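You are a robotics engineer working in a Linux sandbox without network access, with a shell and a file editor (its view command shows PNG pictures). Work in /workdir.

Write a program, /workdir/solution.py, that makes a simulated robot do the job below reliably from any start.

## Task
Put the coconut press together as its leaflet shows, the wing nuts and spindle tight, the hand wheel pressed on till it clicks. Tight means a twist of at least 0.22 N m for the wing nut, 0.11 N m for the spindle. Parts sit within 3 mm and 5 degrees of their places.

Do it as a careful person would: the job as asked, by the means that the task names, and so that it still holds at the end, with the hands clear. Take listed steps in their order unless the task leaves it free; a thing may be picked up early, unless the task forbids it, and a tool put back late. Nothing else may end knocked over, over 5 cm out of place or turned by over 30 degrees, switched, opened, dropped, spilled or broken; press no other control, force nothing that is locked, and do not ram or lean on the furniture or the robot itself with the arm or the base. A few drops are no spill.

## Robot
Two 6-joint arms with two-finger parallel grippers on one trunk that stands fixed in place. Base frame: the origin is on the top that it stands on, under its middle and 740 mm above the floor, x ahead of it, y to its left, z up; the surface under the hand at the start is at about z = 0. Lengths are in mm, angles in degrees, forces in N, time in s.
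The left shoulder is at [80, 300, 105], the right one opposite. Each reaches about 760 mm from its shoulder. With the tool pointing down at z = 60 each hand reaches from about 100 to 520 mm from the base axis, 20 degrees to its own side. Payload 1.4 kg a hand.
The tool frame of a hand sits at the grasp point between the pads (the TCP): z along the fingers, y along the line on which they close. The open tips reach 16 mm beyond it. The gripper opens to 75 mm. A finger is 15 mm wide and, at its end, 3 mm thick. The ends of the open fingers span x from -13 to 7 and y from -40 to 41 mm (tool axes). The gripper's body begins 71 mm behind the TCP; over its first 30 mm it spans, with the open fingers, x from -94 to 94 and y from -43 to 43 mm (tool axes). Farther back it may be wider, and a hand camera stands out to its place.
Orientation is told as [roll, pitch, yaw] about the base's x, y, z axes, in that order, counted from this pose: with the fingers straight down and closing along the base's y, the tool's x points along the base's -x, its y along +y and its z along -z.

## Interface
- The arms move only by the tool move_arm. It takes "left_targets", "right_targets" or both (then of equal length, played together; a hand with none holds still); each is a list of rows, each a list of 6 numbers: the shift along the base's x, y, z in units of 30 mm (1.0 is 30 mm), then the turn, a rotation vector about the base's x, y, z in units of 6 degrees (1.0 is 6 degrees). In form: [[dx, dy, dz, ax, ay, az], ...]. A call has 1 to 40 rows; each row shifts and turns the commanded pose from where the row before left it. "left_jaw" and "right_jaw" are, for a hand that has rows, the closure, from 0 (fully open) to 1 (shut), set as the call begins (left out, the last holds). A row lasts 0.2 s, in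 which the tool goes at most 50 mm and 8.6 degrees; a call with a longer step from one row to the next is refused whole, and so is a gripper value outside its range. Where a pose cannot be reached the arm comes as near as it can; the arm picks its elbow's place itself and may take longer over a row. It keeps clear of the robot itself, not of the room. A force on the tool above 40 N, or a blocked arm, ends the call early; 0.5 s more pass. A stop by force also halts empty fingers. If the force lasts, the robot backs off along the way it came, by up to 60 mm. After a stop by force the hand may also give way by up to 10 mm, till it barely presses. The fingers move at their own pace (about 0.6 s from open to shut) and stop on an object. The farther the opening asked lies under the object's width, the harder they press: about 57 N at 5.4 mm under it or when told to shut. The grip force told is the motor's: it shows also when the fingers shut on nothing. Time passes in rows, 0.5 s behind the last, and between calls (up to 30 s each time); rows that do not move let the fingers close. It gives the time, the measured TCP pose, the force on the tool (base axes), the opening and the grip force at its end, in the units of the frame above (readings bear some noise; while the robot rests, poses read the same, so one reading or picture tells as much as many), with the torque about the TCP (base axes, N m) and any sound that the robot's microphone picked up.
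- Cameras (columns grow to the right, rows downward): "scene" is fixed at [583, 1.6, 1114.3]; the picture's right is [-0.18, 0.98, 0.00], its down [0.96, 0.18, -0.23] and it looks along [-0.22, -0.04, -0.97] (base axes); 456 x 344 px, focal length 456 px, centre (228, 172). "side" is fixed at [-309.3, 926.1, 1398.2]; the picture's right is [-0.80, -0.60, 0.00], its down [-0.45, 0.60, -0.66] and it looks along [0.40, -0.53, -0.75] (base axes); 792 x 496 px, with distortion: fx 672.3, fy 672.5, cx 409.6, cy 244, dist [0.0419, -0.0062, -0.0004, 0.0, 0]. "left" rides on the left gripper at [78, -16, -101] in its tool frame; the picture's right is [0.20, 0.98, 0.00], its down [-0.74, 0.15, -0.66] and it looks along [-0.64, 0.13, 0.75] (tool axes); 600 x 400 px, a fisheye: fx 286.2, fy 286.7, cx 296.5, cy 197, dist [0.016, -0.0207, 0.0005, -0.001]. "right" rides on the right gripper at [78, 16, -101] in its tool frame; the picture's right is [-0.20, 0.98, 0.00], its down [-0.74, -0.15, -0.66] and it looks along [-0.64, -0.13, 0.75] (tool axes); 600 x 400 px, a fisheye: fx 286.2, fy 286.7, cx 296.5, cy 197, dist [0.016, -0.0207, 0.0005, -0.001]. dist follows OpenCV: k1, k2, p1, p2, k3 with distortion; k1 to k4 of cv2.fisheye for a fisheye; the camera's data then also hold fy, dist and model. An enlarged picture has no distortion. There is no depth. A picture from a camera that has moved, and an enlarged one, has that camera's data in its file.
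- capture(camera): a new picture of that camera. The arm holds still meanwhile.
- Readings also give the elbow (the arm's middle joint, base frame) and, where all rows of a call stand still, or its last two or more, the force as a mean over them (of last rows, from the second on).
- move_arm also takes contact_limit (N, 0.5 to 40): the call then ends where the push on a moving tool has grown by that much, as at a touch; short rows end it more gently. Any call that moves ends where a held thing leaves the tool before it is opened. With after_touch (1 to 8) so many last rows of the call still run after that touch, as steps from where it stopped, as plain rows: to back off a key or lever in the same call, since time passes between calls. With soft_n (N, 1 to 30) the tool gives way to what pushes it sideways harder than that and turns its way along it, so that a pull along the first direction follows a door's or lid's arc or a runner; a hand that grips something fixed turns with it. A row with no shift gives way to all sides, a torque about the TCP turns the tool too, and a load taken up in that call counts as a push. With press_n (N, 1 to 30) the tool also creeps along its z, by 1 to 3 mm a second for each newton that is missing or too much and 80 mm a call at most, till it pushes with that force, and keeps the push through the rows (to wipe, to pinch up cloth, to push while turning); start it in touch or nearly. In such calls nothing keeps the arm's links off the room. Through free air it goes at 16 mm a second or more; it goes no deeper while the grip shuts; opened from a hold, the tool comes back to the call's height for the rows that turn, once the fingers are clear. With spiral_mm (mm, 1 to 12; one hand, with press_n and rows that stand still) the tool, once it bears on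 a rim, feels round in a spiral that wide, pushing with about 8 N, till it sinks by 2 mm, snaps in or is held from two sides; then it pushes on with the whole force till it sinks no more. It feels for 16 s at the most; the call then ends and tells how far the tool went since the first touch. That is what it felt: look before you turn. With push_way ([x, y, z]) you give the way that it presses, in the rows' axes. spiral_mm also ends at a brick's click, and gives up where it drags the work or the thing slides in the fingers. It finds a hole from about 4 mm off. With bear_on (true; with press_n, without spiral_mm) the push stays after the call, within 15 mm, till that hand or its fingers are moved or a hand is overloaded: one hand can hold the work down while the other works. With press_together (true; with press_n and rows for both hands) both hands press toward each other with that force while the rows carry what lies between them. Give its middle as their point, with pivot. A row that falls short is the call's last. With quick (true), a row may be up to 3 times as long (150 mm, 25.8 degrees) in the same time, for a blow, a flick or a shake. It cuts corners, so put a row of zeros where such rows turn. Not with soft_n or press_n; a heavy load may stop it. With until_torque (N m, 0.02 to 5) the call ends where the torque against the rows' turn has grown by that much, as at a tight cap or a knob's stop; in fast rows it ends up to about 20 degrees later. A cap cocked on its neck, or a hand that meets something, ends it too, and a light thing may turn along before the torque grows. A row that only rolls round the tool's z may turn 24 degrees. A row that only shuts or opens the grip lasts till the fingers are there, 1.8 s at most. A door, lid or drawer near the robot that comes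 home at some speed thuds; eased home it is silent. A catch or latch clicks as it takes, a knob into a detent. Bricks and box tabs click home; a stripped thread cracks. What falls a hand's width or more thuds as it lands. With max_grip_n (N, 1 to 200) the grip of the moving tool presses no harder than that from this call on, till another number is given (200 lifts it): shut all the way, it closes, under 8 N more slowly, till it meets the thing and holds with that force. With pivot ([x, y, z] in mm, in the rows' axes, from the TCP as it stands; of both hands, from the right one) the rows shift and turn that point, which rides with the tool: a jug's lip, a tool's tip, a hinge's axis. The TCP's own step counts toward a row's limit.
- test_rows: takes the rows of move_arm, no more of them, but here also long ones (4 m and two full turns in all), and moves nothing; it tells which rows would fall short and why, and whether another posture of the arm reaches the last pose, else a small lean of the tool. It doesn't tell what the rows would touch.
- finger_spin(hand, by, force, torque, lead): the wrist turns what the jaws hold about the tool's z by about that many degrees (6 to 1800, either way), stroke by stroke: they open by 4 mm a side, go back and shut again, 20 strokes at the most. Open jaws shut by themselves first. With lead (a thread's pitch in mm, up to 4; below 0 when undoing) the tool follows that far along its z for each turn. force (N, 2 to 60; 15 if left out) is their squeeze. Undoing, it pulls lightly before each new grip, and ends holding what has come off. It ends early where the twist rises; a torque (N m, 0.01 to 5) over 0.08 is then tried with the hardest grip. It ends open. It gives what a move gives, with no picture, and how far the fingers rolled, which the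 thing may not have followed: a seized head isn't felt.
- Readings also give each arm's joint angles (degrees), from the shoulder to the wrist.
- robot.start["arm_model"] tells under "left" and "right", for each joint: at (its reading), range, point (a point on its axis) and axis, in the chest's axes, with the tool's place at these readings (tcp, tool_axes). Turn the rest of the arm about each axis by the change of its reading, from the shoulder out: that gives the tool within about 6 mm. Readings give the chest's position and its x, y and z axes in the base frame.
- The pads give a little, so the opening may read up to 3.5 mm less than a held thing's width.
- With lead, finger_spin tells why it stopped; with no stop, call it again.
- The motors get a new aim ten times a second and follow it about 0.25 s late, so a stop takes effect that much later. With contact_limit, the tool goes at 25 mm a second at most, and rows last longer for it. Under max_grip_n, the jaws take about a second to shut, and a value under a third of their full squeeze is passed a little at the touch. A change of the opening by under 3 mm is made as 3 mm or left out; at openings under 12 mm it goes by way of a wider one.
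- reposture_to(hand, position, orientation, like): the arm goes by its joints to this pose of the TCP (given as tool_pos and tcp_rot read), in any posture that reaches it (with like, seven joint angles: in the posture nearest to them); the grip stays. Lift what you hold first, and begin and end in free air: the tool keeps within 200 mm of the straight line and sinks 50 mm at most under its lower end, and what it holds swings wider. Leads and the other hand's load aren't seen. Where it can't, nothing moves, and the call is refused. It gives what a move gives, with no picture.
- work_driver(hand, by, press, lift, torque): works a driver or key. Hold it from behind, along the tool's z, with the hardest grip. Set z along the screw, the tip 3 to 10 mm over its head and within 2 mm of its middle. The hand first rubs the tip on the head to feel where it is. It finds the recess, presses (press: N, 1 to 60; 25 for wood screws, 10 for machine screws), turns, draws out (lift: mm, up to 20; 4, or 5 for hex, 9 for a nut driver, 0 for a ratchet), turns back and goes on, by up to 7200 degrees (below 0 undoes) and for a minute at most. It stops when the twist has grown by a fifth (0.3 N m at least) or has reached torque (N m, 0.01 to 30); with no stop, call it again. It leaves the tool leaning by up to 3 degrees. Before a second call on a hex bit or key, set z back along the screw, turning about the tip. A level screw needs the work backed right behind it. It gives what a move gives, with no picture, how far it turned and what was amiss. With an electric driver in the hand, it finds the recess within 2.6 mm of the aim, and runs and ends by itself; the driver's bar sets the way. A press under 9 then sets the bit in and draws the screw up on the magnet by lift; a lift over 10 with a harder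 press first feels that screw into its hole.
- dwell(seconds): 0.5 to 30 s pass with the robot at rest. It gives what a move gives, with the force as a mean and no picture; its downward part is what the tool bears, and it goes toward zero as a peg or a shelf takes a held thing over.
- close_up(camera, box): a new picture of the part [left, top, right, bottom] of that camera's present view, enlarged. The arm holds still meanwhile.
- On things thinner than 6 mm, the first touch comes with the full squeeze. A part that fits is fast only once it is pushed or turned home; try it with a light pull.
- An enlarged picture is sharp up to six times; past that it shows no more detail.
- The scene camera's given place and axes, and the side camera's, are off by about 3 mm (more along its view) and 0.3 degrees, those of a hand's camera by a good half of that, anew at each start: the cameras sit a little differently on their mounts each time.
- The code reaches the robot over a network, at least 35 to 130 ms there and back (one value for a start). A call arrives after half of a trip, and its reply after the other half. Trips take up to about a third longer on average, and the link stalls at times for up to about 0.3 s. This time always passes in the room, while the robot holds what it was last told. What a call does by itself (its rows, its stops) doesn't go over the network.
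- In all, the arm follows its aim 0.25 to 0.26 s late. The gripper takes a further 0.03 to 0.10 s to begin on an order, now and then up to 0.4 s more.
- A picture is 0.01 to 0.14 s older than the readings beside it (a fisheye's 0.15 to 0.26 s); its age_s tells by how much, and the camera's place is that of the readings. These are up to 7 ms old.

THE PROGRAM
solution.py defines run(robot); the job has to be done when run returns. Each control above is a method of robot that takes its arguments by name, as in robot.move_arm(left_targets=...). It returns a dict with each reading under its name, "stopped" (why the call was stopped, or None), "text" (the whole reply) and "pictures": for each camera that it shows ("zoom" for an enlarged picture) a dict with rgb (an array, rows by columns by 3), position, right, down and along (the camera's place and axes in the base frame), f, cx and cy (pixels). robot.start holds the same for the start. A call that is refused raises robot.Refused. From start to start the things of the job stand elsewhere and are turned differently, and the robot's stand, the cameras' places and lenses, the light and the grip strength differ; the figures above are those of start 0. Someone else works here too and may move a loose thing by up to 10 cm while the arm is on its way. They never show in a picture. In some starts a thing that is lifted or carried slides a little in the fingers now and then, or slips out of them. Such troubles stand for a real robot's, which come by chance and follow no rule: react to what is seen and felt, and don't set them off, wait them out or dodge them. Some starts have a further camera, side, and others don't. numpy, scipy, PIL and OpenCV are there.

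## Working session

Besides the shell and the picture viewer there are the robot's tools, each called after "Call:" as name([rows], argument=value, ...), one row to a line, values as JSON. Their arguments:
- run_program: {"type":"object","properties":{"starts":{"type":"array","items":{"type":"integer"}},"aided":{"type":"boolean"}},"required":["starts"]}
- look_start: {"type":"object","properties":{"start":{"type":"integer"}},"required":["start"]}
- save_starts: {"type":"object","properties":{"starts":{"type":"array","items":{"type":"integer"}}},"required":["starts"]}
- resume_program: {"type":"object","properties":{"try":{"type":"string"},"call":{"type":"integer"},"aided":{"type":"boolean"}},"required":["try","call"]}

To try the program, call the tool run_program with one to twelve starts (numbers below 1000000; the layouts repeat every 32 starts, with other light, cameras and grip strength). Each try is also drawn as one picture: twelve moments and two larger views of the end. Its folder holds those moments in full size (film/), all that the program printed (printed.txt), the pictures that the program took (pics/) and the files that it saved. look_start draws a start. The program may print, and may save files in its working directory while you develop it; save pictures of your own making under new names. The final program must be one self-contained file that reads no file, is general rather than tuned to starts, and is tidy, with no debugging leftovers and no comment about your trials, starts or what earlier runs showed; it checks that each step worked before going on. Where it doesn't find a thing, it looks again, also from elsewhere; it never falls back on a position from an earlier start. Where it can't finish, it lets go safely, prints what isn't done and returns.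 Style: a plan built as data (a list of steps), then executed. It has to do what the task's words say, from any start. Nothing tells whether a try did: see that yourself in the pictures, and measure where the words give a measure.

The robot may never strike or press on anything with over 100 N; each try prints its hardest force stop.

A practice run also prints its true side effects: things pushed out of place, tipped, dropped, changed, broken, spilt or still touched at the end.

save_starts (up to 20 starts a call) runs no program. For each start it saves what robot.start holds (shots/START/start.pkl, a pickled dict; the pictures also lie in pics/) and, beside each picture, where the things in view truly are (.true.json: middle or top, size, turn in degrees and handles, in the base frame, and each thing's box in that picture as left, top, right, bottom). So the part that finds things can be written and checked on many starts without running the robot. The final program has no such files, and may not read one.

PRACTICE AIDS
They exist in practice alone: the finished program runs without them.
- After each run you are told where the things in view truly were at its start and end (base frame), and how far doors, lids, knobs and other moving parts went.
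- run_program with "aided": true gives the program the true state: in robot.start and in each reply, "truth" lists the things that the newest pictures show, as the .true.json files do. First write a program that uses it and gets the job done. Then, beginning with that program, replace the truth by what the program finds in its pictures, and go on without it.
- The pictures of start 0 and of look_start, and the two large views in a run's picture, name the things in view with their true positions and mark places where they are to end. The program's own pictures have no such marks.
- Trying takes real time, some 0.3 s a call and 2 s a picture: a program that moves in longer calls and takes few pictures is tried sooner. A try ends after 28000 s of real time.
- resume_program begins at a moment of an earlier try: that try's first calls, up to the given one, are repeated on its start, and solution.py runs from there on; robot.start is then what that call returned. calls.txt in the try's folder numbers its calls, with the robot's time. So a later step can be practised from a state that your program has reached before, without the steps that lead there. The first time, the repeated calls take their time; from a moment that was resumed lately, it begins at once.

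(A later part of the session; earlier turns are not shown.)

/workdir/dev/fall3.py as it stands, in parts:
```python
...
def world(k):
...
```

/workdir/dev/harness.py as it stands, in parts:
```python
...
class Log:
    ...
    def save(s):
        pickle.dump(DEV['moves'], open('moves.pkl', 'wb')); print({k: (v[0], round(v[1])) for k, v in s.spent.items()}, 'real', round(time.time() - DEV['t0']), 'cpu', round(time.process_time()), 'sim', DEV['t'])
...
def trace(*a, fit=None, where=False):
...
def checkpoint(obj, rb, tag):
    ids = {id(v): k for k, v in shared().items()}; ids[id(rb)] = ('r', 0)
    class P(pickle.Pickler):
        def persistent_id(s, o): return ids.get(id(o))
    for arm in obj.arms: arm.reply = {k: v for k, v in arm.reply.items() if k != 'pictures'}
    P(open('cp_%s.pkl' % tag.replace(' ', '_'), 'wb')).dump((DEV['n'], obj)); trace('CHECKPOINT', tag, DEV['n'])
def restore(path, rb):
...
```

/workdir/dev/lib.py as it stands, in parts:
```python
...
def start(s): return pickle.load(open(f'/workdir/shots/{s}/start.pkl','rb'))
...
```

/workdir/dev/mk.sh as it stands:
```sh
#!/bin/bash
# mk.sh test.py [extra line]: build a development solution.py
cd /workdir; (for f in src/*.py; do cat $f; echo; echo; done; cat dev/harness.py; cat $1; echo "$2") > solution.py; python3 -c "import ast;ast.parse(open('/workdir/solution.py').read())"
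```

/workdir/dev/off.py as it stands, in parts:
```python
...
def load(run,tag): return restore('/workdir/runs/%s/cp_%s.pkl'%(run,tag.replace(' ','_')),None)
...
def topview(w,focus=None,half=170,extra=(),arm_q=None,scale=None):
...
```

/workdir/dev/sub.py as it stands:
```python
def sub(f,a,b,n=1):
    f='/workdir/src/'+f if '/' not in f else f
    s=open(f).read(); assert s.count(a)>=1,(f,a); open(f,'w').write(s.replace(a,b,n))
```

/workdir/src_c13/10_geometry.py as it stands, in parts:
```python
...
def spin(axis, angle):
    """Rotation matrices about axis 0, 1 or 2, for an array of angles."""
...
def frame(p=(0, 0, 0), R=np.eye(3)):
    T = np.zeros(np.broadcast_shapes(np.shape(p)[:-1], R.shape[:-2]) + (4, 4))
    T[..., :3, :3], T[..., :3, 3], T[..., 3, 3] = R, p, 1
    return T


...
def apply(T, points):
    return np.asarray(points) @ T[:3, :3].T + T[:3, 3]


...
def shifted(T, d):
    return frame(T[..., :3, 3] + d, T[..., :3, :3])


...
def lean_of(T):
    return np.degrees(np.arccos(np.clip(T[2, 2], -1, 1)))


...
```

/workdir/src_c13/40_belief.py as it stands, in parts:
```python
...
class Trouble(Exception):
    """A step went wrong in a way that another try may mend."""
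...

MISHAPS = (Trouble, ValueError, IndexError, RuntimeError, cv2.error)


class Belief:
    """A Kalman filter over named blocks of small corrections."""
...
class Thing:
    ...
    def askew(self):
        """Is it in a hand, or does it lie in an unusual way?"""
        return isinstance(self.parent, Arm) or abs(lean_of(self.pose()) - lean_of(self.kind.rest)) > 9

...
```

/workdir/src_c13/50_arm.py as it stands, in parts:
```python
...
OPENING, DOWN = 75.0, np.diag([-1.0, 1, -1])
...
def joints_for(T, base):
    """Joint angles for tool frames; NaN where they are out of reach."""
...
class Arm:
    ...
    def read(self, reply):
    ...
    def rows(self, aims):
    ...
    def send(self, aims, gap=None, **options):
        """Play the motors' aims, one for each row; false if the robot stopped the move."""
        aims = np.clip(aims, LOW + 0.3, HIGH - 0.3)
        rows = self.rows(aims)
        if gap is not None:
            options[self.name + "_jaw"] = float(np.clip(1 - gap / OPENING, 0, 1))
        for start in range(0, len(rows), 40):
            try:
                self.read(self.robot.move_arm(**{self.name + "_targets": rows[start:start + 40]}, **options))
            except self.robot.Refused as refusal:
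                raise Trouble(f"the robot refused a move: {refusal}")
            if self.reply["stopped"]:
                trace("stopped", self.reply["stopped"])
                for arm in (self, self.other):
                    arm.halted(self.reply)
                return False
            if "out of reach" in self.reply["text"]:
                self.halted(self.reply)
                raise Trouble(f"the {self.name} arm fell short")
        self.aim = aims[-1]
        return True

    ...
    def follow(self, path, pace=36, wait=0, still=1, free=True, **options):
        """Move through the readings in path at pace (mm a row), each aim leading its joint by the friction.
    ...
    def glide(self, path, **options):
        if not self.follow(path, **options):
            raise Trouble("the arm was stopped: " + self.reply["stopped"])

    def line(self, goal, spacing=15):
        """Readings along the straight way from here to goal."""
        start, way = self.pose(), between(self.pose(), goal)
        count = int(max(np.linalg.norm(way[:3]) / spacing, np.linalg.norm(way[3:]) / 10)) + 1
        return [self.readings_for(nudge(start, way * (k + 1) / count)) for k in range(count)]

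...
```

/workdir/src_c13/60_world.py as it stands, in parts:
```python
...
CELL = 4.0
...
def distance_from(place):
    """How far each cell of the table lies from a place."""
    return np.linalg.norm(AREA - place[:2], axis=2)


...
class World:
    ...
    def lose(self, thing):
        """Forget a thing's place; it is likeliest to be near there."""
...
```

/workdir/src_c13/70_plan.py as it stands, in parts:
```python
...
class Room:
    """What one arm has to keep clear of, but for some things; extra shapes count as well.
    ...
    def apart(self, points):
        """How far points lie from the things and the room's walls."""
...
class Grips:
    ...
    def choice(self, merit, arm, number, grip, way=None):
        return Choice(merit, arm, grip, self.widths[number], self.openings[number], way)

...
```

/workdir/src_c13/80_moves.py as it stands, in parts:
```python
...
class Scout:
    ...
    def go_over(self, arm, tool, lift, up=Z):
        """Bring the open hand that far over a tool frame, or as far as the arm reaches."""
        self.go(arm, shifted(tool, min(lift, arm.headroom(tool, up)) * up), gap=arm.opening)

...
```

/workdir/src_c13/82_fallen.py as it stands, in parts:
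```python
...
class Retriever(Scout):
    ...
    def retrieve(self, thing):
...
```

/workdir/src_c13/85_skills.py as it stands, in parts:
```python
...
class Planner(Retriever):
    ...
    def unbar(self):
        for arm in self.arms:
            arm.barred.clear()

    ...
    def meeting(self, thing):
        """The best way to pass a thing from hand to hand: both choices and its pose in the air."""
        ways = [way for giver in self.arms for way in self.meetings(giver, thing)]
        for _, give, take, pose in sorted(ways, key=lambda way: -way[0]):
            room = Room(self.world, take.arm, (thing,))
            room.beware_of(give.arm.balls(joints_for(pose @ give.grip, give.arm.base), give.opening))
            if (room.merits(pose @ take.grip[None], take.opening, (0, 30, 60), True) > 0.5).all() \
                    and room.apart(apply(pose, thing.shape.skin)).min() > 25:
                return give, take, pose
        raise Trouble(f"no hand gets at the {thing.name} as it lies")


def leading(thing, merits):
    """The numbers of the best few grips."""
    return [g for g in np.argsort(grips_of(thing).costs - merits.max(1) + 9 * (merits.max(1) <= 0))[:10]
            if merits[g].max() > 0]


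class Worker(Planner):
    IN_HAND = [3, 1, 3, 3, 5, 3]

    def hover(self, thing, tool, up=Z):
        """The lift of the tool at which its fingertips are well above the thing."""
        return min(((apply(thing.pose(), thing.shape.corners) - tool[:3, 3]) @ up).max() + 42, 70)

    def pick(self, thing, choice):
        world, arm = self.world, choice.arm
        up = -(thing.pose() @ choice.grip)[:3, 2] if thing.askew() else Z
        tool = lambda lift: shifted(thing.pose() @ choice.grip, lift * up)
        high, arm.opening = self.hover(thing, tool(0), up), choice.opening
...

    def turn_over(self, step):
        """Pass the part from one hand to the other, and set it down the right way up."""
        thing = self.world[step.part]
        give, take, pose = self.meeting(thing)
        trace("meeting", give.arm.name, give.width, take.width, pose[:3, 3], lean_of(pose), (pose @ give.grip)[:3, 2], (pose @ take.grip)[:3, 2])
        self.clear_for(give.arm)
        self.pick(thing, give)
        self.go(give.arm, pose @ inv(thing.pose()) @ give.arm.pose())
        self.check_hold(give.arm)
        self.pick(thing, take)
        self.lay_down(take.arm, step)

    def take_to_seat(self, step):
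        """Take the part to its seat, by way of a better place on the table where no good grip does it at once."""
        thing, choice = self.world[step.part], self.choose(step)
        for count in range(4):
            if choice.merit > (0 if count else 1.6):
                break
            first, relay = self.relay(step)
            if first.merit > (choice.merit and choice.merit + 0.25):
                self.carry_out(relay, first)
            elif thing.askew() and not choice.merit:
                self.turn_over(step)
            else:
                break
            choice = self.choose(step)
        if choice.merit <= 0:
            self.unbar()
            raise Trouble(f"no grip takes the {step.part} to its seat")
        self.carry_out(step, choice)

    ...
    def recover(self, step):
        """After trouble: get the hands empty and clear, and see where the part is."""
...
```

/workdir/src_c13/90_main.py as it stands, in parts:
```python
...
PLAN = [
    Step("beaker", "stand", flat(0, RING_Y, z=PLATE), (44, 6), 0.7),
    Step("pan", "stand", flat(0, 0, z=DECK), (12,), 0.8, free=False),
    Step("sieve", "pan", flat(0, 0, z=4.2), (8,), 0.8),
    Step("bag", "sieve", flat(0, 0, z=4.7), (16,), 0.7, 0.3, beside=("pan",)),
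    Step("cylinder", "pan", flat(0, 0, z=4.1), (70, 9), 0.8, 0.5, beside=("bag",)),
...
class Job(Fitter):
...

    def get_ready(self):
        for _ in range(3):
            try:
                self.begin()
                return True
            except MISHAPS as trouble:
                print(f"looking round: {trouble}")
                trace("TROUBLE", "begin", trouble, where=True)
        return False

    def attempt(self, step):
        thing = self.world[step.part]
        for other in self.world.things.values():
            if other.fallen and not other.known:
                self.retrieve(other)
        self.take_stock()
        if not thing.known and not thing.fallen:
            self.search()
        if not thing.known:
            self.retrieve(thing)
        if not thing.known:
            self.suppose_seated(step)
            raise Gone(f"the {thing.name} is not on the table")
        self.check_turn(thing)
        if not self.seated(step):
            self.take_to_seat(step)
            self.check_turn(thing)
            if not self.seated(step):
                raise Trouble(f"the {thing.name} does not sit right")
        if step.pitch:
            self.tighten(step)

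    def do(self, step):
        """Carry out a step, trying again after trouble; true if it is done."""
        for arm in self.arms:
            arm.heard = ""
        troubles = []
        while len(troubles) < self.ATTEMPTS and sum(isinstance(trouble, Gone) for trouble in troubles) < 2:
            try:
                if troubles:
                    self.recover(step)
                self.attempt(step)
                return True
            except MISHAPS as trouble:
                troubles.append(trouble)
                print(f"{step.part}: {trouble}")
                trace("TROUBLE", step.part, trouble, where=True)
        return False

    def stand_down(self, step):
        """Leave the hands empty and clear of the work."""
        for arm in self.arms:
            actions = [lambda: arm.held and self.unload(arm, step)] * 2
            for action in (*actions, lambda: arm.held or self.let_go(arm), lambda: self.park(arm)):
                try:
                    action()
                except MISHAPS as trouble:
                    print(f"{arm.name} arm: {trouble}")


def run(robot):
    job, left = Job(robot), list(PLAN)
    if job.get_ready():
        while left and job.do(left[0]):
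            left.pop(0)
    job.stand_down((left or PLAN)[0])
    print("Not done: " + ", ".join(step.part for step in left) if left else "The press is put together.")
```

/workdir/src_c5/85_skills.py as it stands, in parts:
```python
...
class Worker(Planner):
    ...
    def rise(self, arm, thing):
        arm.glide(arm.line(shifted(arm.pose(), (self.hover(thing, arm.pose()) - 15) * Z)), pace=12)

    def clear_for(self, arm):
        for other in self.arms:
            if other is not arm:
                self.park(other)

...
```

```bash
cd /workdir; cat > /tmp/e1.py <<'E'
exec(open('/workdir/dev/sub.py').read())
sub('85_skills.py','''        """The best way to pass a thing from hand to hand: both choices and its pose in the air."""''',
 '''        """The best way to pass a thing from hand to hand: both choices and its pose in the air; or None."""''')
sub('85_skills.py','''                return give, take, pose
        raise Trouble(f"no hand gets at the {thing.name} as it lies")
''','''                return give, take, pose
        return None

    def shoves(self, arm, thing):
        """Ways to push a thing along and round with the shut fingers: (merit, arm, tool frame, direction)."""
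        count, middle, skin = 3000, thing.middle(), apply(thing.pose(), thing.shape.skin)
        heading, turn, tilt = self.random.uniform((-180, -180, 0), (180, 180, 50), (count, 3)).T
        ways, R = spin(2, heading)[..., 0], spin(2, turn) @ spin(1, -tilt) @ DOWN
        waist = skin[np.argsort(np.abs(skin[:, 2] - middle[2]))[:len(skin) // 4]]
        spots, sides = self.random.choice(waist, count), ConvexHull(waist[:, :2], qhull_options="QJ").equations
        tools, room = frame(spots - 18 * ways - R @ (12 * Z), R), Room(self.world, arm, (thing,), alone=True)
        meets = np.flatnonzero(((spots + 9 * ways)[:, :2] @ sides[:, :2].T + sides[:, 2]).max(1) < -5)
        merits = np.minimum(Room(self.world, arm, alone=True).merits(tools[meets], 0, (0, 20, 45)),
                            room.merits(shifted(tools, 50 * ways)[meets], 0, (0, 20, 45)))
        inland, now = ndimage.distance_transform_edt(self.world.top) * CELL, room.apart(skin).min()
        for k, merit in zip(meets[merits > 0][:150], merits[merits > 0]):
            clear = [room.apart(skin + length * ways[k]).min() for length in (15, 35)]
            if min(clear) > min(now, 4) - 1 and inland[distance_from(middle + 90 * ways[k]) < CELL].any():
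                lever = abs(np.cross(spots[k] - middle, ways[k])[2]) / thing.shape.radius
                yield min(merit, 0.5) + lever + min(clear[1], 40) / 40, arm, tools[k], ways[k]
''')
sub('85_skills.py','''    def turn_over(self, step):
        """Pass the part from one hand to the other, and set it down the right way up."""
        thing = self.world[step.part]
        give, take, pose = self.meeting(thing)
''','''    def turn_over(self, step, give, take, pose):
        """Pass the part from one hand to the other, and set it down the right way up."""
        thing = self.world[step.part]
''')
sub('85_skills.py','''    def take_to_seat(self, step):''','''    def shove(self, thing):
        """Push a loose thing that no grip gets at a little way, and see how it then lies."""
        shoves = [shove for arm in self.arms for shove in self.shoves(arm, thing)]
        if not shoves:
            raise Trouble(f"no hand gets at the {thing.name} as it lies")
        merit, arm, tool, way = max(shoves, key=lambda shove: shove[0])
        trace("shove", thing.name, arm.name, merit, tool[:3, 3], way, lean_of(DOWN @ tool[:3, :3]), thing.middle(), thing.pose()[:3, 2])
        self.clear_for(arm)
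        arm.opening = 0
        self.go_over(arm, tool, self.hover(thing, tool))
        arm.glide(arm.line(tool), pace=10)
        arm.follow(arm.line(shifted(tool, 50 * way)), pace=5, free=False, contact_limit=20)
        arm.glide(arm.line(shifted(arm.pose(), -12 * way)), pace=10, free=False)
        self.rise(arm, self.hover(thing, tool))
        self.world.lose(thing)
        self.retrieve(thing)

    def take_to_seat(self, step):''')
sub('85_skills.py','''            elif thing.askew() and not choice.merit:
                self.turn_over(step)
            else:
                break
''','''            elif choice.merit or thing.parent:
                break
            elif thing.askew() and (meeting := self.meeting(thing)):
                self.turn_over(step, *meeting)
            elif any(arm.barred for arm in self.arms):
                self.unbar()
            else:
                self.shove(thing)
''')
sub('40_belief.py','''MISHAPS = (Trouble, ValueError, IndexError, RuntimeError, cv2.error)


''','')
sub('50_arm.py','''            try:
                self.read(self.robot.move_arm(**{self.name + "_targets": rows[start:start + 40]}, **options))
            except self.robot.Refused as refusal:
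                raise Trouble(f"the robot refused a move: {refusal}")
''','''            self.read(self.robot.move_arm(**{self.name + "_targets": rows[start:start + 40]}, **options))
''')
s=open('/workdir/src/90_main.py').read()
a=s.index('    def get_ready'); b=s.index('    def attempt')
s=s[:a]+'''    def trouble_with(self, subject, action, *arguments):
        """Do something; gives the trouble that came of it, or None."""
        try:
            action(*arguments)
        except (Trouble, self.world.robot.Refused, ValueError, IndexError, RuntimeError, cv2.error) as trouble:
            print(f"{subject}: {trouble}")
            trace("TROUBLE", subject, trouble, where=True)
            return trouble
        return None

    def get_ready(self):
        return any(not self.trouble_with("looking round", self.begin) for _ in range(3))

'''+s[b:]
s=s.replace('''    def attempt(self, step):
        thing = self.world[step.part]
''','''    def attempt(self, step, again):
        thing = self.world[step.part]
        if again:
            self.recover(step)
''')
a=s.index('            try:\n                if troubles:'); b=s.index('        return False\n\n    def stand_down')
s=s[:a]+'''            troubles.append(self.trouble_with(step.part, self.attempt, step, bool(troubles)))
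            if not troubles[-1]:
                return True
'''+s[b:]
a=s.index('            actions = [lambda'); b=s.index('def run(robot)')
s=s[:a]+'''            for _ in range(2):
                if arm.held:
                    self.trouble_with(arm.name + " arm", self.unload, arm, step)
            if not arm.held:
                self.trouble_with(arm.name + " arm", self.let_go, arm)
            self.trouble_with(arm.name + " arm", self.park, arm)


'''+s[b:]
open('/workdir/src/90_main.py','w').write(s)
E
python3 /tmp/e1.py; grep -n MISHAPS src/* dev/harness.py dev/t_plan.py dev/lib.py; grep -n "Refused" dev/harness.py dev/lib.py; sed -n 18,95p src/90_main.py
cat > dev/shv.py <<'E'
exec(open('/workdir/dev/off.py').read())
ims=[]
for a_ in sys.argv[1:]:
    run,part=a_.split(':'); w=load(run,'end'); th=w.world[part]; w.unbar(); t=time.time()
    S=[s for a in w.arms for s in w.shoves(a,th)]; print(a_,len(S),time.time()-t)
    if not S: continue
    m,arm,tool,way=max(S,key=lambda s:s[0]); print('  ',round(m,2),arm.name,tool[:3,3].round(),way.round(2),lean_of(DOWN@tool[:3,:3]).round())
    im=topview(w,th.middle(),170,arm_q=[(arm,joints_for(tool,arm.base),0)],scale=1.3); c=th.middle(); px=lambda p:(int((c[1]-p[1])*1.3+221),int((c[0]-p[0])*1.3+221))
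    tip=apply(tool,12*Z); cv2.arrowedLine(im,px(tip),px(tip+50*way),(0,0,255),2); ims.append(im)
cv2.imwrite('/tmp/m.png',np.hstack(ims))
E
python3 dev/shv.py 034_start130:cylinder 034_start131:piston 034_start102:crossbar
```

```text
dev/harness.py:9:        s.r = robot; s.start = robot.start; s.Refused = robot.Refused; s.spent = {}; DEV['n'] = first; s.note(robot.start)
dev/lib.py:12:    Refused=Exception
class Job(Fitter):
    ATTEMPTS = 7

    def trouble_with(self, subject, action, *arguments):
        """Do something; gives the trouble that came of it, or None."""
        try:
            action(*arguments)
        except (Trouble, self.world.robot.Refused, ValueError, IndexError, RuntimeError, cv2.error) as trouble:
            print(f"{subject}: {trouble}")
            trace("TROUBLE", subject, trouble, where=True)
            return trouble
        return None

    def get_ready(self):
        return any(not self.trouble_with("looking round", self.begin) for _ in range(3))

    def attempt(self, step, again):
        thing = self.world[step.part]
        if again:
            self.recover(step)
        for other in self.world.things.values():
            if other.fallen and not other.known:
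                self.retrieve(other)
        self.take_stock()
        if not thing.known and not thing.fallen:
            self.search()
        if not thing.known:
            self.retrieve(thing)
        if not thing.known:
            self.suppose_seated(step)
            raise Gone(f"the {thing.name} is not on the table")
        self.check_turn(thing)
        if not self.seated(step):
            self.take_to_seat(step)
            self.check_turn(thing)
            if not self.seated(step):
                raise Trouble(f"the {thing.name} does not sit right")
        if step.pitch:
            self.tighten(step)

    def do(self, step):
        """Carry out a step, trying again after trouble; true if it is done."""
        for arm in self.arms:
            arm.heard = ""
        troubles = []
        while len(troubles) < self.ATTEMPTS and sum(isinstance(trouble, Gone) for trouble in troubles) < 2:
            troubles.append(self.trouble_with(step.part, self.attempt, step, bool(troubles)))
            if not troubles[-1]:
                return True
        return False

    def stand_down(self, step):
        """Leave the hands empty and clear of the work."""
        for arm in self.arms:
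            for _ in range(2):
                if arm.held:
                    self.trouble_with(arm.name + " arm", self.unload, arm, step)
            if not arm.held:
                self.trouble_with(arm.name + " arm", self.let_go, arm)
            self.trouble_with(arm.name + " arm", self.park, arm)


def run(robot):
    job, left = Job(robot), list(PLAN)
    if job.get_ready():
        while left and job.do(left[0]):
            left.pop(0)
    job.stand_down((left or PLAN)[0])
    print("Not done: " + ", ".join(step.part for step in left) if left else "The press is put together.")
034_start130:cylinder 150 0.7804896831512451
   1.33 right [ 439. -218.   62.] [-0.71  0.7   0.  ] 18.0
034_start131:piston 144 0.6685748100280762
   1.89 right [ 269. -315.   31.] [0.61 0.8  0.  ] 36.0
034_start102:crossbar 0 0.13612627983093262
```

```bash
cd /workdir; cat > /tmp/x.py <<'E'
exec(open('/workdir/dev/off.py').read())
w=load('034_start102','end'); th=w.world['crossbar']; im=topview(w,th.middle(),170,scale=1.3); a=cv2.imread('/tmp/m.png'); cv2.imwrite('/tmp/m.png',np.hstack([a,im]))
skin=apply(th.pose(),th.shape.skin); print(len(skin),skin.min(0),skin.max(0))
E
python3 /tmp/x.py
```

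```text
203 [ 469.06 -127.62   -0.87] [491.9   84.14  32.89]
```

View /tmp/m.png

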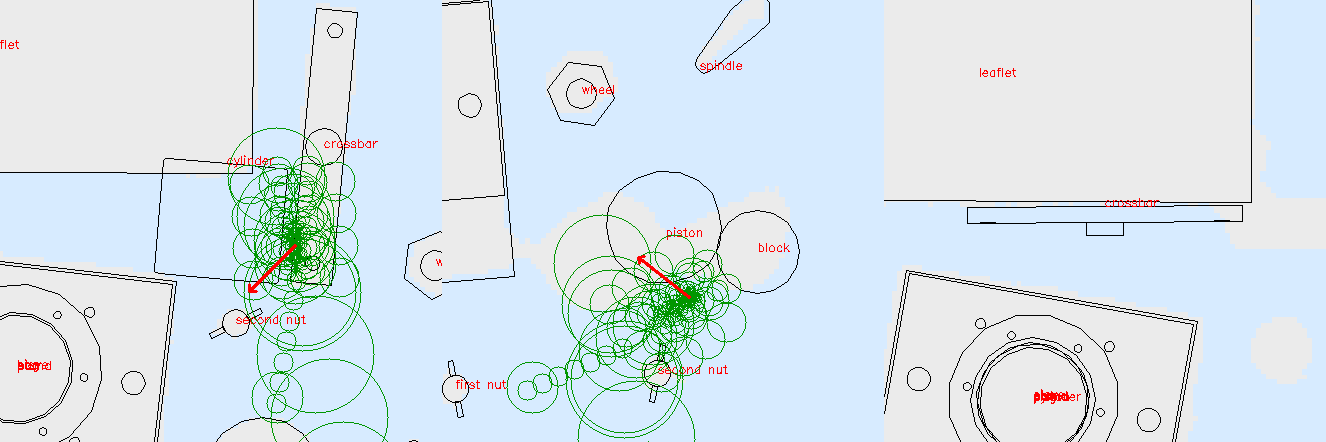

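```bash
cd /workdir; sed -i 's/sides\[:, 2\]).max(1) < -5)/sides[:, 2]).max(1) < -3.5)/' src/85_skills.py; python3 dev/shv.py 034_start130:cylinder 034_start131:piston 034_start102:crossbar; grep -n "def checkpoint" -A 16 dev/harness.py | cut -c1-220; for s in 130 131 102; do grep -h -i "checkpoint\| cp " runs/034_start$s/trace.txt | tail -1; done; ls runs/034_start131 | head -30 | tr '\n' ' '
```

```text
034_start130:cylinder 150 0.8413419723510742
   1.28 right [ 440. -218.   52.] [-0.56  0.83  0.  ] 8.0
034_start131:piston 150 0.7440059185028076
   2.11 right [ 274. -319.   32.] [0.43 0.9  0.  ] 20.0
034_start102:crossbar 2 0.19746184349060059
   1.2 right [ 491. -149.   30.] [-0.39  0.92  0.  ] 49.0
59:def checkpoint(obj, rb, tag):
60-    ids = {id(v): k for k, v in shared().items()}; ids[id(rb)] = ('r', 0)
61-    class P(pickle.Pickler):
62-        def persistent_id(s, o): return ids.get(id(o))
63-    for arm in obj.arms: arm.reply = {k: v for k, v in arm.reply.items() if k != 'pictures'}
64-    P(open('cp_%s.pkl' % tag.replace(' ', '_'), 'wb')).dump((DEV['n'], obj)); trace('CHECKPOINT', tag, DEV['n'])
65-def restore(path, rb):
66-    d = shared(); d['r', 0] = rb
67-    class U(pickle.Unpickler):
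68-        def persistent_load(s, k): return d[k]
69-    DEV['n'], obj = U(open(path, 'rb')).load()
70-    W = obj.world
71-    if not hasattr(W, 'vain'): W.vain = collections.defaultdict(list); W.odd = np.zeros(AREA.shape[:2], bool)
72-    for t in W.things.values():
73-        if not hasattr(t, 'fallen'): t.fallen, t.last = False, None
74-    for a in W.arms:
75-        if not hasattr(a, 'width'): a.width = 0.0
712 1072 CHECKPOINT end 712
510 542 CHECKPOINT end 510
511 562 CHECKPOINT end 511
calls.txt cp_bag.pkl cp_beaker.pkl cp_begun.pkl cp_cylinder.pkl cp_end.pkl cp_pan.pkl cp_piston.pkl cp_sieve.pkl film film.png moves.pkl ov0001.jpg ov0002.jpg ov0003.jpg ov0004.jpg ov0005.jpg ov0006.jpg ov0007.jpg ov0008.jpg ov0009.jpg ov0010.jpg ov0011.jpg ov0012.jpg ov0013.jpg ov0014.jpg ov0015.jpg ov0016.jpg ov0017.jpg ov0018.jpg 
```

```bash
cd /workdir; cat > dev/t_end.py <<'E'
CASES = [('034_start130', 'cylinder'), ('034_start131', 'piston'), ('034_start102', 'crossbar')]
def run(robot):
    rb = Log(robot)
    try:
        miss = lambda w: sum(np.linalg.norm(a.told[:3, 3] - robot.start[a.name + '_tool_pos']) for a in w.arms)
        r, part = min(CASES, key=lambda c: miss(restore('/workdir/runs/%s/cp_end.pkl' % c[0], rb)))
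        w = restore('/workdir/runs/%s/cp_end.pkl' % r, rb); print(r, part, miss(w)); step = [s for s in PLAN if s.part == part][0]
        print('done', w.do(step)); checkpoint(w, rb, 'end'); w.stand_down(step)
    except Exception: traceback.print_exc()
    finally: rb.save()
E
dev/mk.sh dev/t_end.py; sed -i 's/MISHAPS/(Trouble, ValueError, IndexError, RuntimeError, cv2.error)/' dev/t_drop.py
```

```text
(no output)
```

Call:
resume_program(try="034_start131", call=510)

```text
start 131: the program ran to its end; ended at 836 s after 168 calls; force stops 0; side effects: none; picture: runs/037_start131/film.png
truly, at the start (base frame, mm): press stand middle [387.0, -66.0, 91.0], turned -85.0 degrees; drip pan middle [166.0, 69.0, 10.0], turned 163.0 degrees; sieve disc middle [222.0, 350.0, 11.0], turned -30.0 degrees; pulp bag middle [395.0, 337.0, 33.0], turned -54.0 degrees; press cylinder middle [357.0, 173.0, 44.0], turned -65.0 degrees; piston middle [300.0, -255.0, 23.0], turned -90.0 degrees; crossbar middle [597.0, -394.0, 11.0], turned 96.0 degrees; enamel beaker middle [202.0, -433.0, 19.0], turned -97.0 degrees; wing nut middle [214.0, -297.0, 12.0], turned -11.0 degrees; wing nut middle [202.0, -142.0, 12.0], turned 10.0 degrees; spindle middle [475.0, -356.0, 12.0], turned -162.0 degrees; hand wheel middle [429.0, -239.0, 13.0], turned 113.0 degrees; spindle block middle [310.0, -360.0, 14.0], turned 90.0 degrees; cross divider middle [340.0, 466.0, 35.0], turned 0.0 degrees; locking peg middle [510.0, 475.0, 46.0], turned 90.0 degrees; end wall middle [340.0, 508.0, 35.0], turned 0.0 degrees
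truly, at the end (base frame, mm): press stand middle [387.0, -66.0, 91.0], turned -85.0 degrees; drip pan middle [397.0, -65.0, 62.0], turned -85.0 degrees; pulp bag middle [414.0, -64.0, 94.0], turned -111.0 degrees; press cylinder middle [413.0, -63.0, 100.0], turned 12.0 degrees; piston middle [413.0, -63.0, 130.0], turned -13.0 degrees; crossbar middle [597.0, -394.0, 11.0], turned 96.0 degrees; enamel beaker middle [311.0, -72.0, 27.0], turned 99.0 degrees; wing nut middle [214.0, -297.0, 12.0], turned -11.0 degrees; wing nut middle [202.0, -142.0, 12.0], turned 10.0 degrees; spindle middle [475.0, -356.0, 12.0], turned -162.0 degrees; hand wheel middle [433.0, -241.0, 13.0], turned 107.0 degrees; end wall middle [340.0, 508.0, 35.0], turned 0.0 degrees; cross divider middle [340.0, 550.0, 35.0], turned 0.0 degrees; cross divider middle [340.0, 466.0, 35.0], turned 0.0 degrees; cross divider middle [340.0, 592.0, 35.0], turned 0.0 degrees; spindle block middle [306.0, -374.0, 14.0], turned 81.0 degrees
034_start131 piston 3.913246594189164
piston: no grip takes the piston to its seat
done True
{'move_arm': (75, 203), 'close_up': (60, 41), 'capture': (30, 21), 'test_rows': (3, 1)} real 710 cpu 70 sim 836.4
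```

```bash
cd /workdir; ls runs | tail -3; grep -E "shove|TROUBLE|choose|meeting|make out|stopped|placed" runs/037_start131/trace.txt | cut -c1-200; tail -5 solution.py
```

```text
036_start182
036_start183
037_start131
510 542 shove piston right 2.16 [276.94 -323.34 33.12] [0.39 0.92 0.00] 3.41 [331.40 -299.76 24.81] [0.53 0.10 -0.84]
531 585 make out piston [338.67 -297.40 16.00] 4.34 [342.15 -296.25 24.68] 146.67 [0.83 0.99 0.99 0.87] ov0012
531 585 shove piston right 1.79 [353.22 -357.00 38.58] [-0.69 0.73 0.00] 21.62 [342.15 -296.25 25.94] [0.54 -0.10 -0.84]
553 634 make out piston [336.97 -265.38 16.00] 5.19 [336.46 -268.28 24.99] 146.84 [0.99 0.99 0.98 0.87] ov0027
553 634 shove piston right 1.77 [317.99 -204.51 40.49] [0.75 -0.66 0.00] 32.72 [336.46 -268.28 26.04] [0.37 -0.40 -0.84]
574 681 make out piston [337.89 -275.09 16.00] 4.83 [336.15 -282.06 25.16] 147.03 [1.00 0.99 0.95 0.97] ov0042
574 681 TROUBLE piston no grip takes the piston to its seat take_to_seat:2487 < attempt:2754 < trouble_with:2727
577 694 meeting right 26 24 [350.15 -58.97 310.00] 105.27 [-0.00 0.95 -0.30] [0.90 -0.41 0.13]
620 770 placed piston [0.98 0.98 0.89] [-0.09 -0.49 0.07] 0.12 in stand [-215.32 -103.32 -0.02]
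620 770 choose piston cylinder right 3.17 24 30.00 [412.67 -61.61 107.08]
673 824 placed piston [0.95 nan 0.96] [0.69 -0.09 -0.13] 0.24 in stand [-0.57 0.12 107.16]
        w = restore('/workdir/runs/%s/cp_end.pkl' % r, rb); print(r, part, miss(w)); step = [s for s in PLAN if s.part == part][0]
        print('done', w.do(step)); checkpoint(w, rb, 'end'); w.stand_down(step)
    except Exception: traceback.print_exc()
    finally: rb.save()
```

Call:
resume_program(try="034_start130", call=712)

```text
start 130: the program ran to its end; ended at 1712 s after 443 calls; force stops 0; side effects: none; picture: runs/038_start130/film.png
truly, at the start (base frame, mm): press stand middle [321.0, -2.0, 91.0], turned -97.0 degrees; drip pan middle [283.0, 217.0, 10.0], turned -85.0 degrees; sieve disc middle [210.0, 365.0, 11.0], turned 25.0 degrees; pulp bag middle [501.0, 335.0, 33.0], turned -75.0 degrees; press cylinder middle [445.0, 220.0, 44.0], turned -90.0 degrees; piston middle [267.0, -194.0, 23.0], turned -82.0 degrees; crossbar middle [518.0, -241.0, 11.0], turned -6.0 degrees; enamel beaker middle [510.0, -344.0, 19.0], turned 170.0 degrees; wing nut middle [383.0, -174.0, 12.0], turned 116.0 degrees; wing nut middle [171.0, -209.0, 12.0], turned -57.0 degrees; spindle middle [302.0, -449.0, 12.0], turned 163.0 degrees; hand wheel middle [427.0, -328.0, 13.0], turned -38.0 degrees; spindle block middle [260.0, -310.0, 14.0], turned 90.0 degrees; locking peg middle [460.0, 525.0, 46.0], turned 90.0 degrees; cross divider middle [290.0, 516.0, 35.0], turned 0.0 degrees; locking peg middle [460.0, 575.0, 46.0], turned 90.0 degrees
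truly, at the end (base frame, mm): press stand middle [321.0, -2.0, 91.0], turned -97.0 degrees; drip pan middle [331.0, -3.0, 62.0], turned -98.0 degrees; pulp bag middle [344.0, -5.0, 94.0], turned -38.0 degrees; press cylinder middle [348.0, -6.0, 100.0], turned -112.0 degrees; piston middle [267.0, -194.0, 23.0], turned -82.0 degrees; crossbar middle [518.0, -242.0, 11.0], turned -5.0 degrees; enamel beaker middle [245.0, 6.0, 27.0], turned 163.0 degrees; wing nut middle [383.0, -174.0, 12.0], turned 116.0 degrees; wing nut middle [171.0, -209.0, 12.0], turned -57.0 degrees; spindle middle [302.0, -449.0, 12.0], turned 163.0 degrees; hand wheel middle [427.0, -328.0, 13.0], turned -38.0 degrees; cross divider middle [290.0, 516.0, 35.0], turned 0.0 degrees; end wall middle [290.0, 558.0, 35.0], turned 0.0 degrees; cross divider middle [290.0, 600.0, 35.0], turned 0.0 degrees; cross divider middle [290.0, 642.0, 35.0], turned 0.0 degrees; locking peg middle [460.0, 525.0, 46.0], turned 90.0 degrees
truly, parts that move: floor fan vanes turns from 0 (shut) to 180 (open) degrees: 0 at the start, 0 to 0 on the way, 0 at the end
034_start130 cylinder 0.8813521385440961
cylinder: no hand gets at the cylinder as it lies
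cylinder: no hand gets at the cylinder as it lies
cylinder: the cylinder does not sit right
done True
{'move_arm': (138, 342), 'close_up': (185, 164), 'capture': (118, 125), 'test_rows': (2, 0)} real 1439 cpu 177 sim 1712.3
```

Call:
resume_program(try="034_start102", call=511)

```text
start 102: the program ran to its end; ended at 816 s after 151 calls; force stops 0; side effects: none; picture: runs/039_start102/film.png
truly, at the start (base frame, mm): press stand middle [319.0, 37.0, 91.0], turned -100.0 degrees; drip pan middle [269.0, 265.0, 10.0], turned -90.0 degrees; sieve disc middle [256.0, 436.0, 11.0], turned 130.0 degrees; pulp bag middle [389.0, 412.0, 33.0], turned 118.0 degrees; press cylinder middle [424.0, 270.0, 44.0], turned -101.0 degrees; piston middle [243.0, -168.0, 23.0], turned -88.0 degrees; crossbar middle [480.0, -230.0, 11.0], turned -90.0 degrees; enamel beaker middle [381.0, -157.0, 19.0], turned -136.0 degrees; wing nut middle [152.0, -148.0, 12.0], turned -178.0 degrees; wing nut middle [413.0, -294.0, 12.0], turned 0.0 degrees; spindle middle [344.0, -340.0, 12.0], turned -49.0 degrees; hand wheel middle [191.0, -376.0, 13.0], turned -113.0 degrees; spindle block middle [260.0, -260.0, 14.0], turned 90.0 degrees; press leaflet middle [594.0, 75.0, 133.0], turned -90.0 degrees; locking peg middle [460.0, 575.0, 46.0], turned 90.0 degrees; cross divider middle [290.0, 566.0, 35.0], turned 0.0 degrees
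truly, at the end (base frame, mm): press stand middle [319.0, 37.0, 91.0], turned -100.0 degrees; drip pan middle [328.0, 36.0, 62.0], turned -101.0 degrees; press cylinder middle [343.0, 33.0, 100.0], turned -82.0 degrees; piston middle [344.0, 33.0, 130.0], turned -52.0 degrees; crossbar middle [345.0, 33.0, 167.0], turned 80.0 degrees; enamel beaker middle [244.0, 50.0, 27.0], turned -131.0 degrees; wing nut middle [152.0, -148.0, 12.0], turned -178.0 degrees; wing nut middle [413.0, -294.0, 12.0], turned 0.0 degrees; spindle middle [344.0, -340.0, 12.0], turned -49.0 degrees; hand wheel middle [191.0, -376.0, 13.0], turned -113.0 degrees; cross divider middle [290.0, 566.0, 35.0], turned 0.0 degrees; end wall middle [290.0, 608.0, 35.0], turned 0.0 degrees; spindle block middle [260.0, -260.0, 14.0], turned 90.0 degrees; cross divider middle [290.0, 650.0, 35.0], turned 0.0 degrees; locking peg middle [460.0, 575.0, 46.0], turned 90.0 degrees; locking peg middle [460.0, 625.0, 46.0], turned 90.0 degrees
truly, parts that move: floor fan vanes turns from 0 (shut) to 180 (open) degrees: 0 at the start, 0 to 0 on the way, 0 at the end
034_start102 crossbar 1.87260846074418
crossbar: no hand gets at the crossbar as it lies
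crossbar: no hand gets at the crossbar as it lies
crossbar: no hand gets at the crossbar as it lies
crossbar: the fingers do not get round the crossbar
done True
{'move_arm': (78, 181), 'capture': (20, 18), 'close_up': (49, 41), 'test_rows': (4, 1)} real 705 cpu 43 sim 816.1
```

```bash
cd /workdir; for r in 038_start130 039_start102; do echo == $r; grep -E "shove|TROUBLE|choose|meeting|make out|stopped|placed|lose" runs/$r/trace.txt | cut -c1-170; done
```

```text
== 038_start130
712 1072 shove cylinder right 1.31 [439.18 -215.92 72.63] [-0.73 0.69 0.00] 20.36 [461.46 -161.16 47.21] [-1.00 0.09 -0.01]
717 1101 lose cylinder [461.46 -161.16 47.21]
733 1119 make out cylinder [474.59 -83.24 16.00] 0.03 [457.70 -38.71 6.26] 89.61 [0.51 0.43 0.60 0.44] ov0018
745 1135 make out cylinder [485.73 -82.25 16.00] 0.06 [461.02 -60.69 -10.64] 99.44 [0.50 0.52 0.69 0.45] ov0035
757 1150 make out cylinder [407.87 -188.29 16.00] 3.65 [455.34 -145.95 46.98] 90.04 [0.96 0.96 0.98 0.86] ov0050
757 1150 TROUBLE cylinder no hand gets at the cylinder as it lies shove:2454 < take_to_seat:2483 < attempt:2754 < trouble_with:2727
827 1265 shove cylinder right 0.94 [422.94 -71.07 71.75] [-0.04 -1.00 0.00] 38.41 [455.22 -145.79 48.52] [-0.95 0.33 -0.00]
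831 1291 stopped stopped in row 11 (right hand): the force on the tool changed by as much as was asked; the commanded pose now lies on the row's line, as far along as the
833 1295 lose cylinder [455.22 -145.79 48.52]
849 1313 make out cylinder [472.03 -85.44 16.00] 3.83 [455.25 -146.12 47.57] 90.11 [0.90 0.93 0.97 0.94] ov0145
849 1313 TROUBLE cylinder no hand gets at the cylinder as it lies shove:2454 < take_to_seat:2483 < attempt:2754 < trouble_with:2727
913 1416 shove cylinder right 1.30 [446.05 -203.11 74.29] [0.94 0.34 0.00] 15.97 [455.16 -146.09 47.46] [-0.95 0.33 0.00]
918 1447 lose cylinder [455.16 -146.09 47.46]
934 1463 make out cylinder [468.95 -81.62 16.00] 0.54 [464.81 -122.51 66.83] 69.71 [0.59 0.66 0.48 0.49] ov0240
946 1479 make out cylinder [484.42 -74.49 16.00] 0.23 [463.77 -50.60 -11.38] 84.59 [0.63 0.67 0.87 0.64] ov0256
958 1494 make out cylinder [420.23 -187.03 16.00] 4.10 [462.91 -137.08 47.95] 89.95 [0.92 0.97 0.97 0.90] ov0271
958 1494 choose cylinder pan right 1.65 3 60.00 [347.15 -4.47 56.15]
1036 1576 placed cylinder [0.77 0.94 0.94] [3.31 -2.86 -0.93] 2.92 in stand [3.24 -2.87 55.02]
1036 1576 TROUBLE cylinder the cylinder does not sit right attempt:2757 < trouble_with:2727
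1073 1631 choose cylinder pan left 3.12 3 40.00 [347.17 -4.57 56.14]
1150 1699 placed cylinder [0.93 0.93 0.95] [0.35 0.69 -0.15] 0.16 in stand [0.42 0.45 55.97]
== 039_start102
511 563 TROUBLE crossbar no hand gets at the crossbar as it lies shove:2454 < take_to_seat:2483 < attempt:2754 < trouble_with:2727
517 574 TROUBLE crossbar no hand gets at the crossbar as it lies shove:2454 < take_to_seat:2483 < attempt:2754 < trouble_with:2727
523 584 TROUBLE crossbar no hand gets at the crossbar as it lies shove:2454 < take_to_seat:2483 < attempt:2754 < trouble_with:2727
529 596 shove crossbar left 1.21 [497.74 89.33 32.84] [-0.48 -0.87 0.00] 29.23 [480.10 -21.73 16.13] [-1.00 -0.01 0.01]
535 622 lose crossbar [480.10 -21.73 16.13]
551 641 make out crossbar [482.20 -37.66 16.00] 4.42 [475.03 -27.53 15.62] 90.76 [0.96 1.00 0.90 0.97] ov0041
551 641 meeting right 12.00 28.50 [277.46 -95.55 227.71] 59.50 [0.04 0.87 -0.49] [0.80 -0.32 -0.51]
563 680 TROUBLE crossbar the fingers do not get round the crossbar pick:2312 < turn_over:2444 < take_to_seat:2479 < attempt:2754 < trouble_with:2727
571 696 meeting left 12.00 31.70 [436.76 96.75 192.68] 76.92 [0.17 -0.88 -0.45] [0.93 0.29 -0.23]
612 764 placed crossbar [1.00 nan 0.99] [-0.59 0.67 0.40] 0.23 in stand [58.68 -208.48 0.40]
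612 764 choose crossbar stand right 3.04 31.70 40.00 [342.79 32.43 156.02]
657 804 placed crossbar [0.99 0.98 1.00] [-0.40 -0.03 0.04] 0.05 in stand [-0.40 -0.03 156.04]
```

```bash
cd /workdir; python3 - <<'E'
exec(open('/workdir/dev/sub.py').read())
sub('85_skills.py','shoves = [shove for arm in self.arms for shove in self.shoves(arm, thing)]','shoves = [shove for arm in self.arms * 5 for shove in self.shoves(arm, thing)]')
sub('90_main.py','ATTEMPTS = 7','ATTEMPTS = 10')
E
dev/mk.sh dev/t_plan.py; df -h . | tail -1; du -sh runs/03[0-4]* -c | tail -1; rm -rf runs/030_*/pics runs/031_*/pics runs/032_*/pics runs/033_*/pics; df -h . | tail -1
```

```text
/dev/vda        252G   45G   37G  56% /
29G	total
/dev/vda        252G   37G   45G  46% /
```

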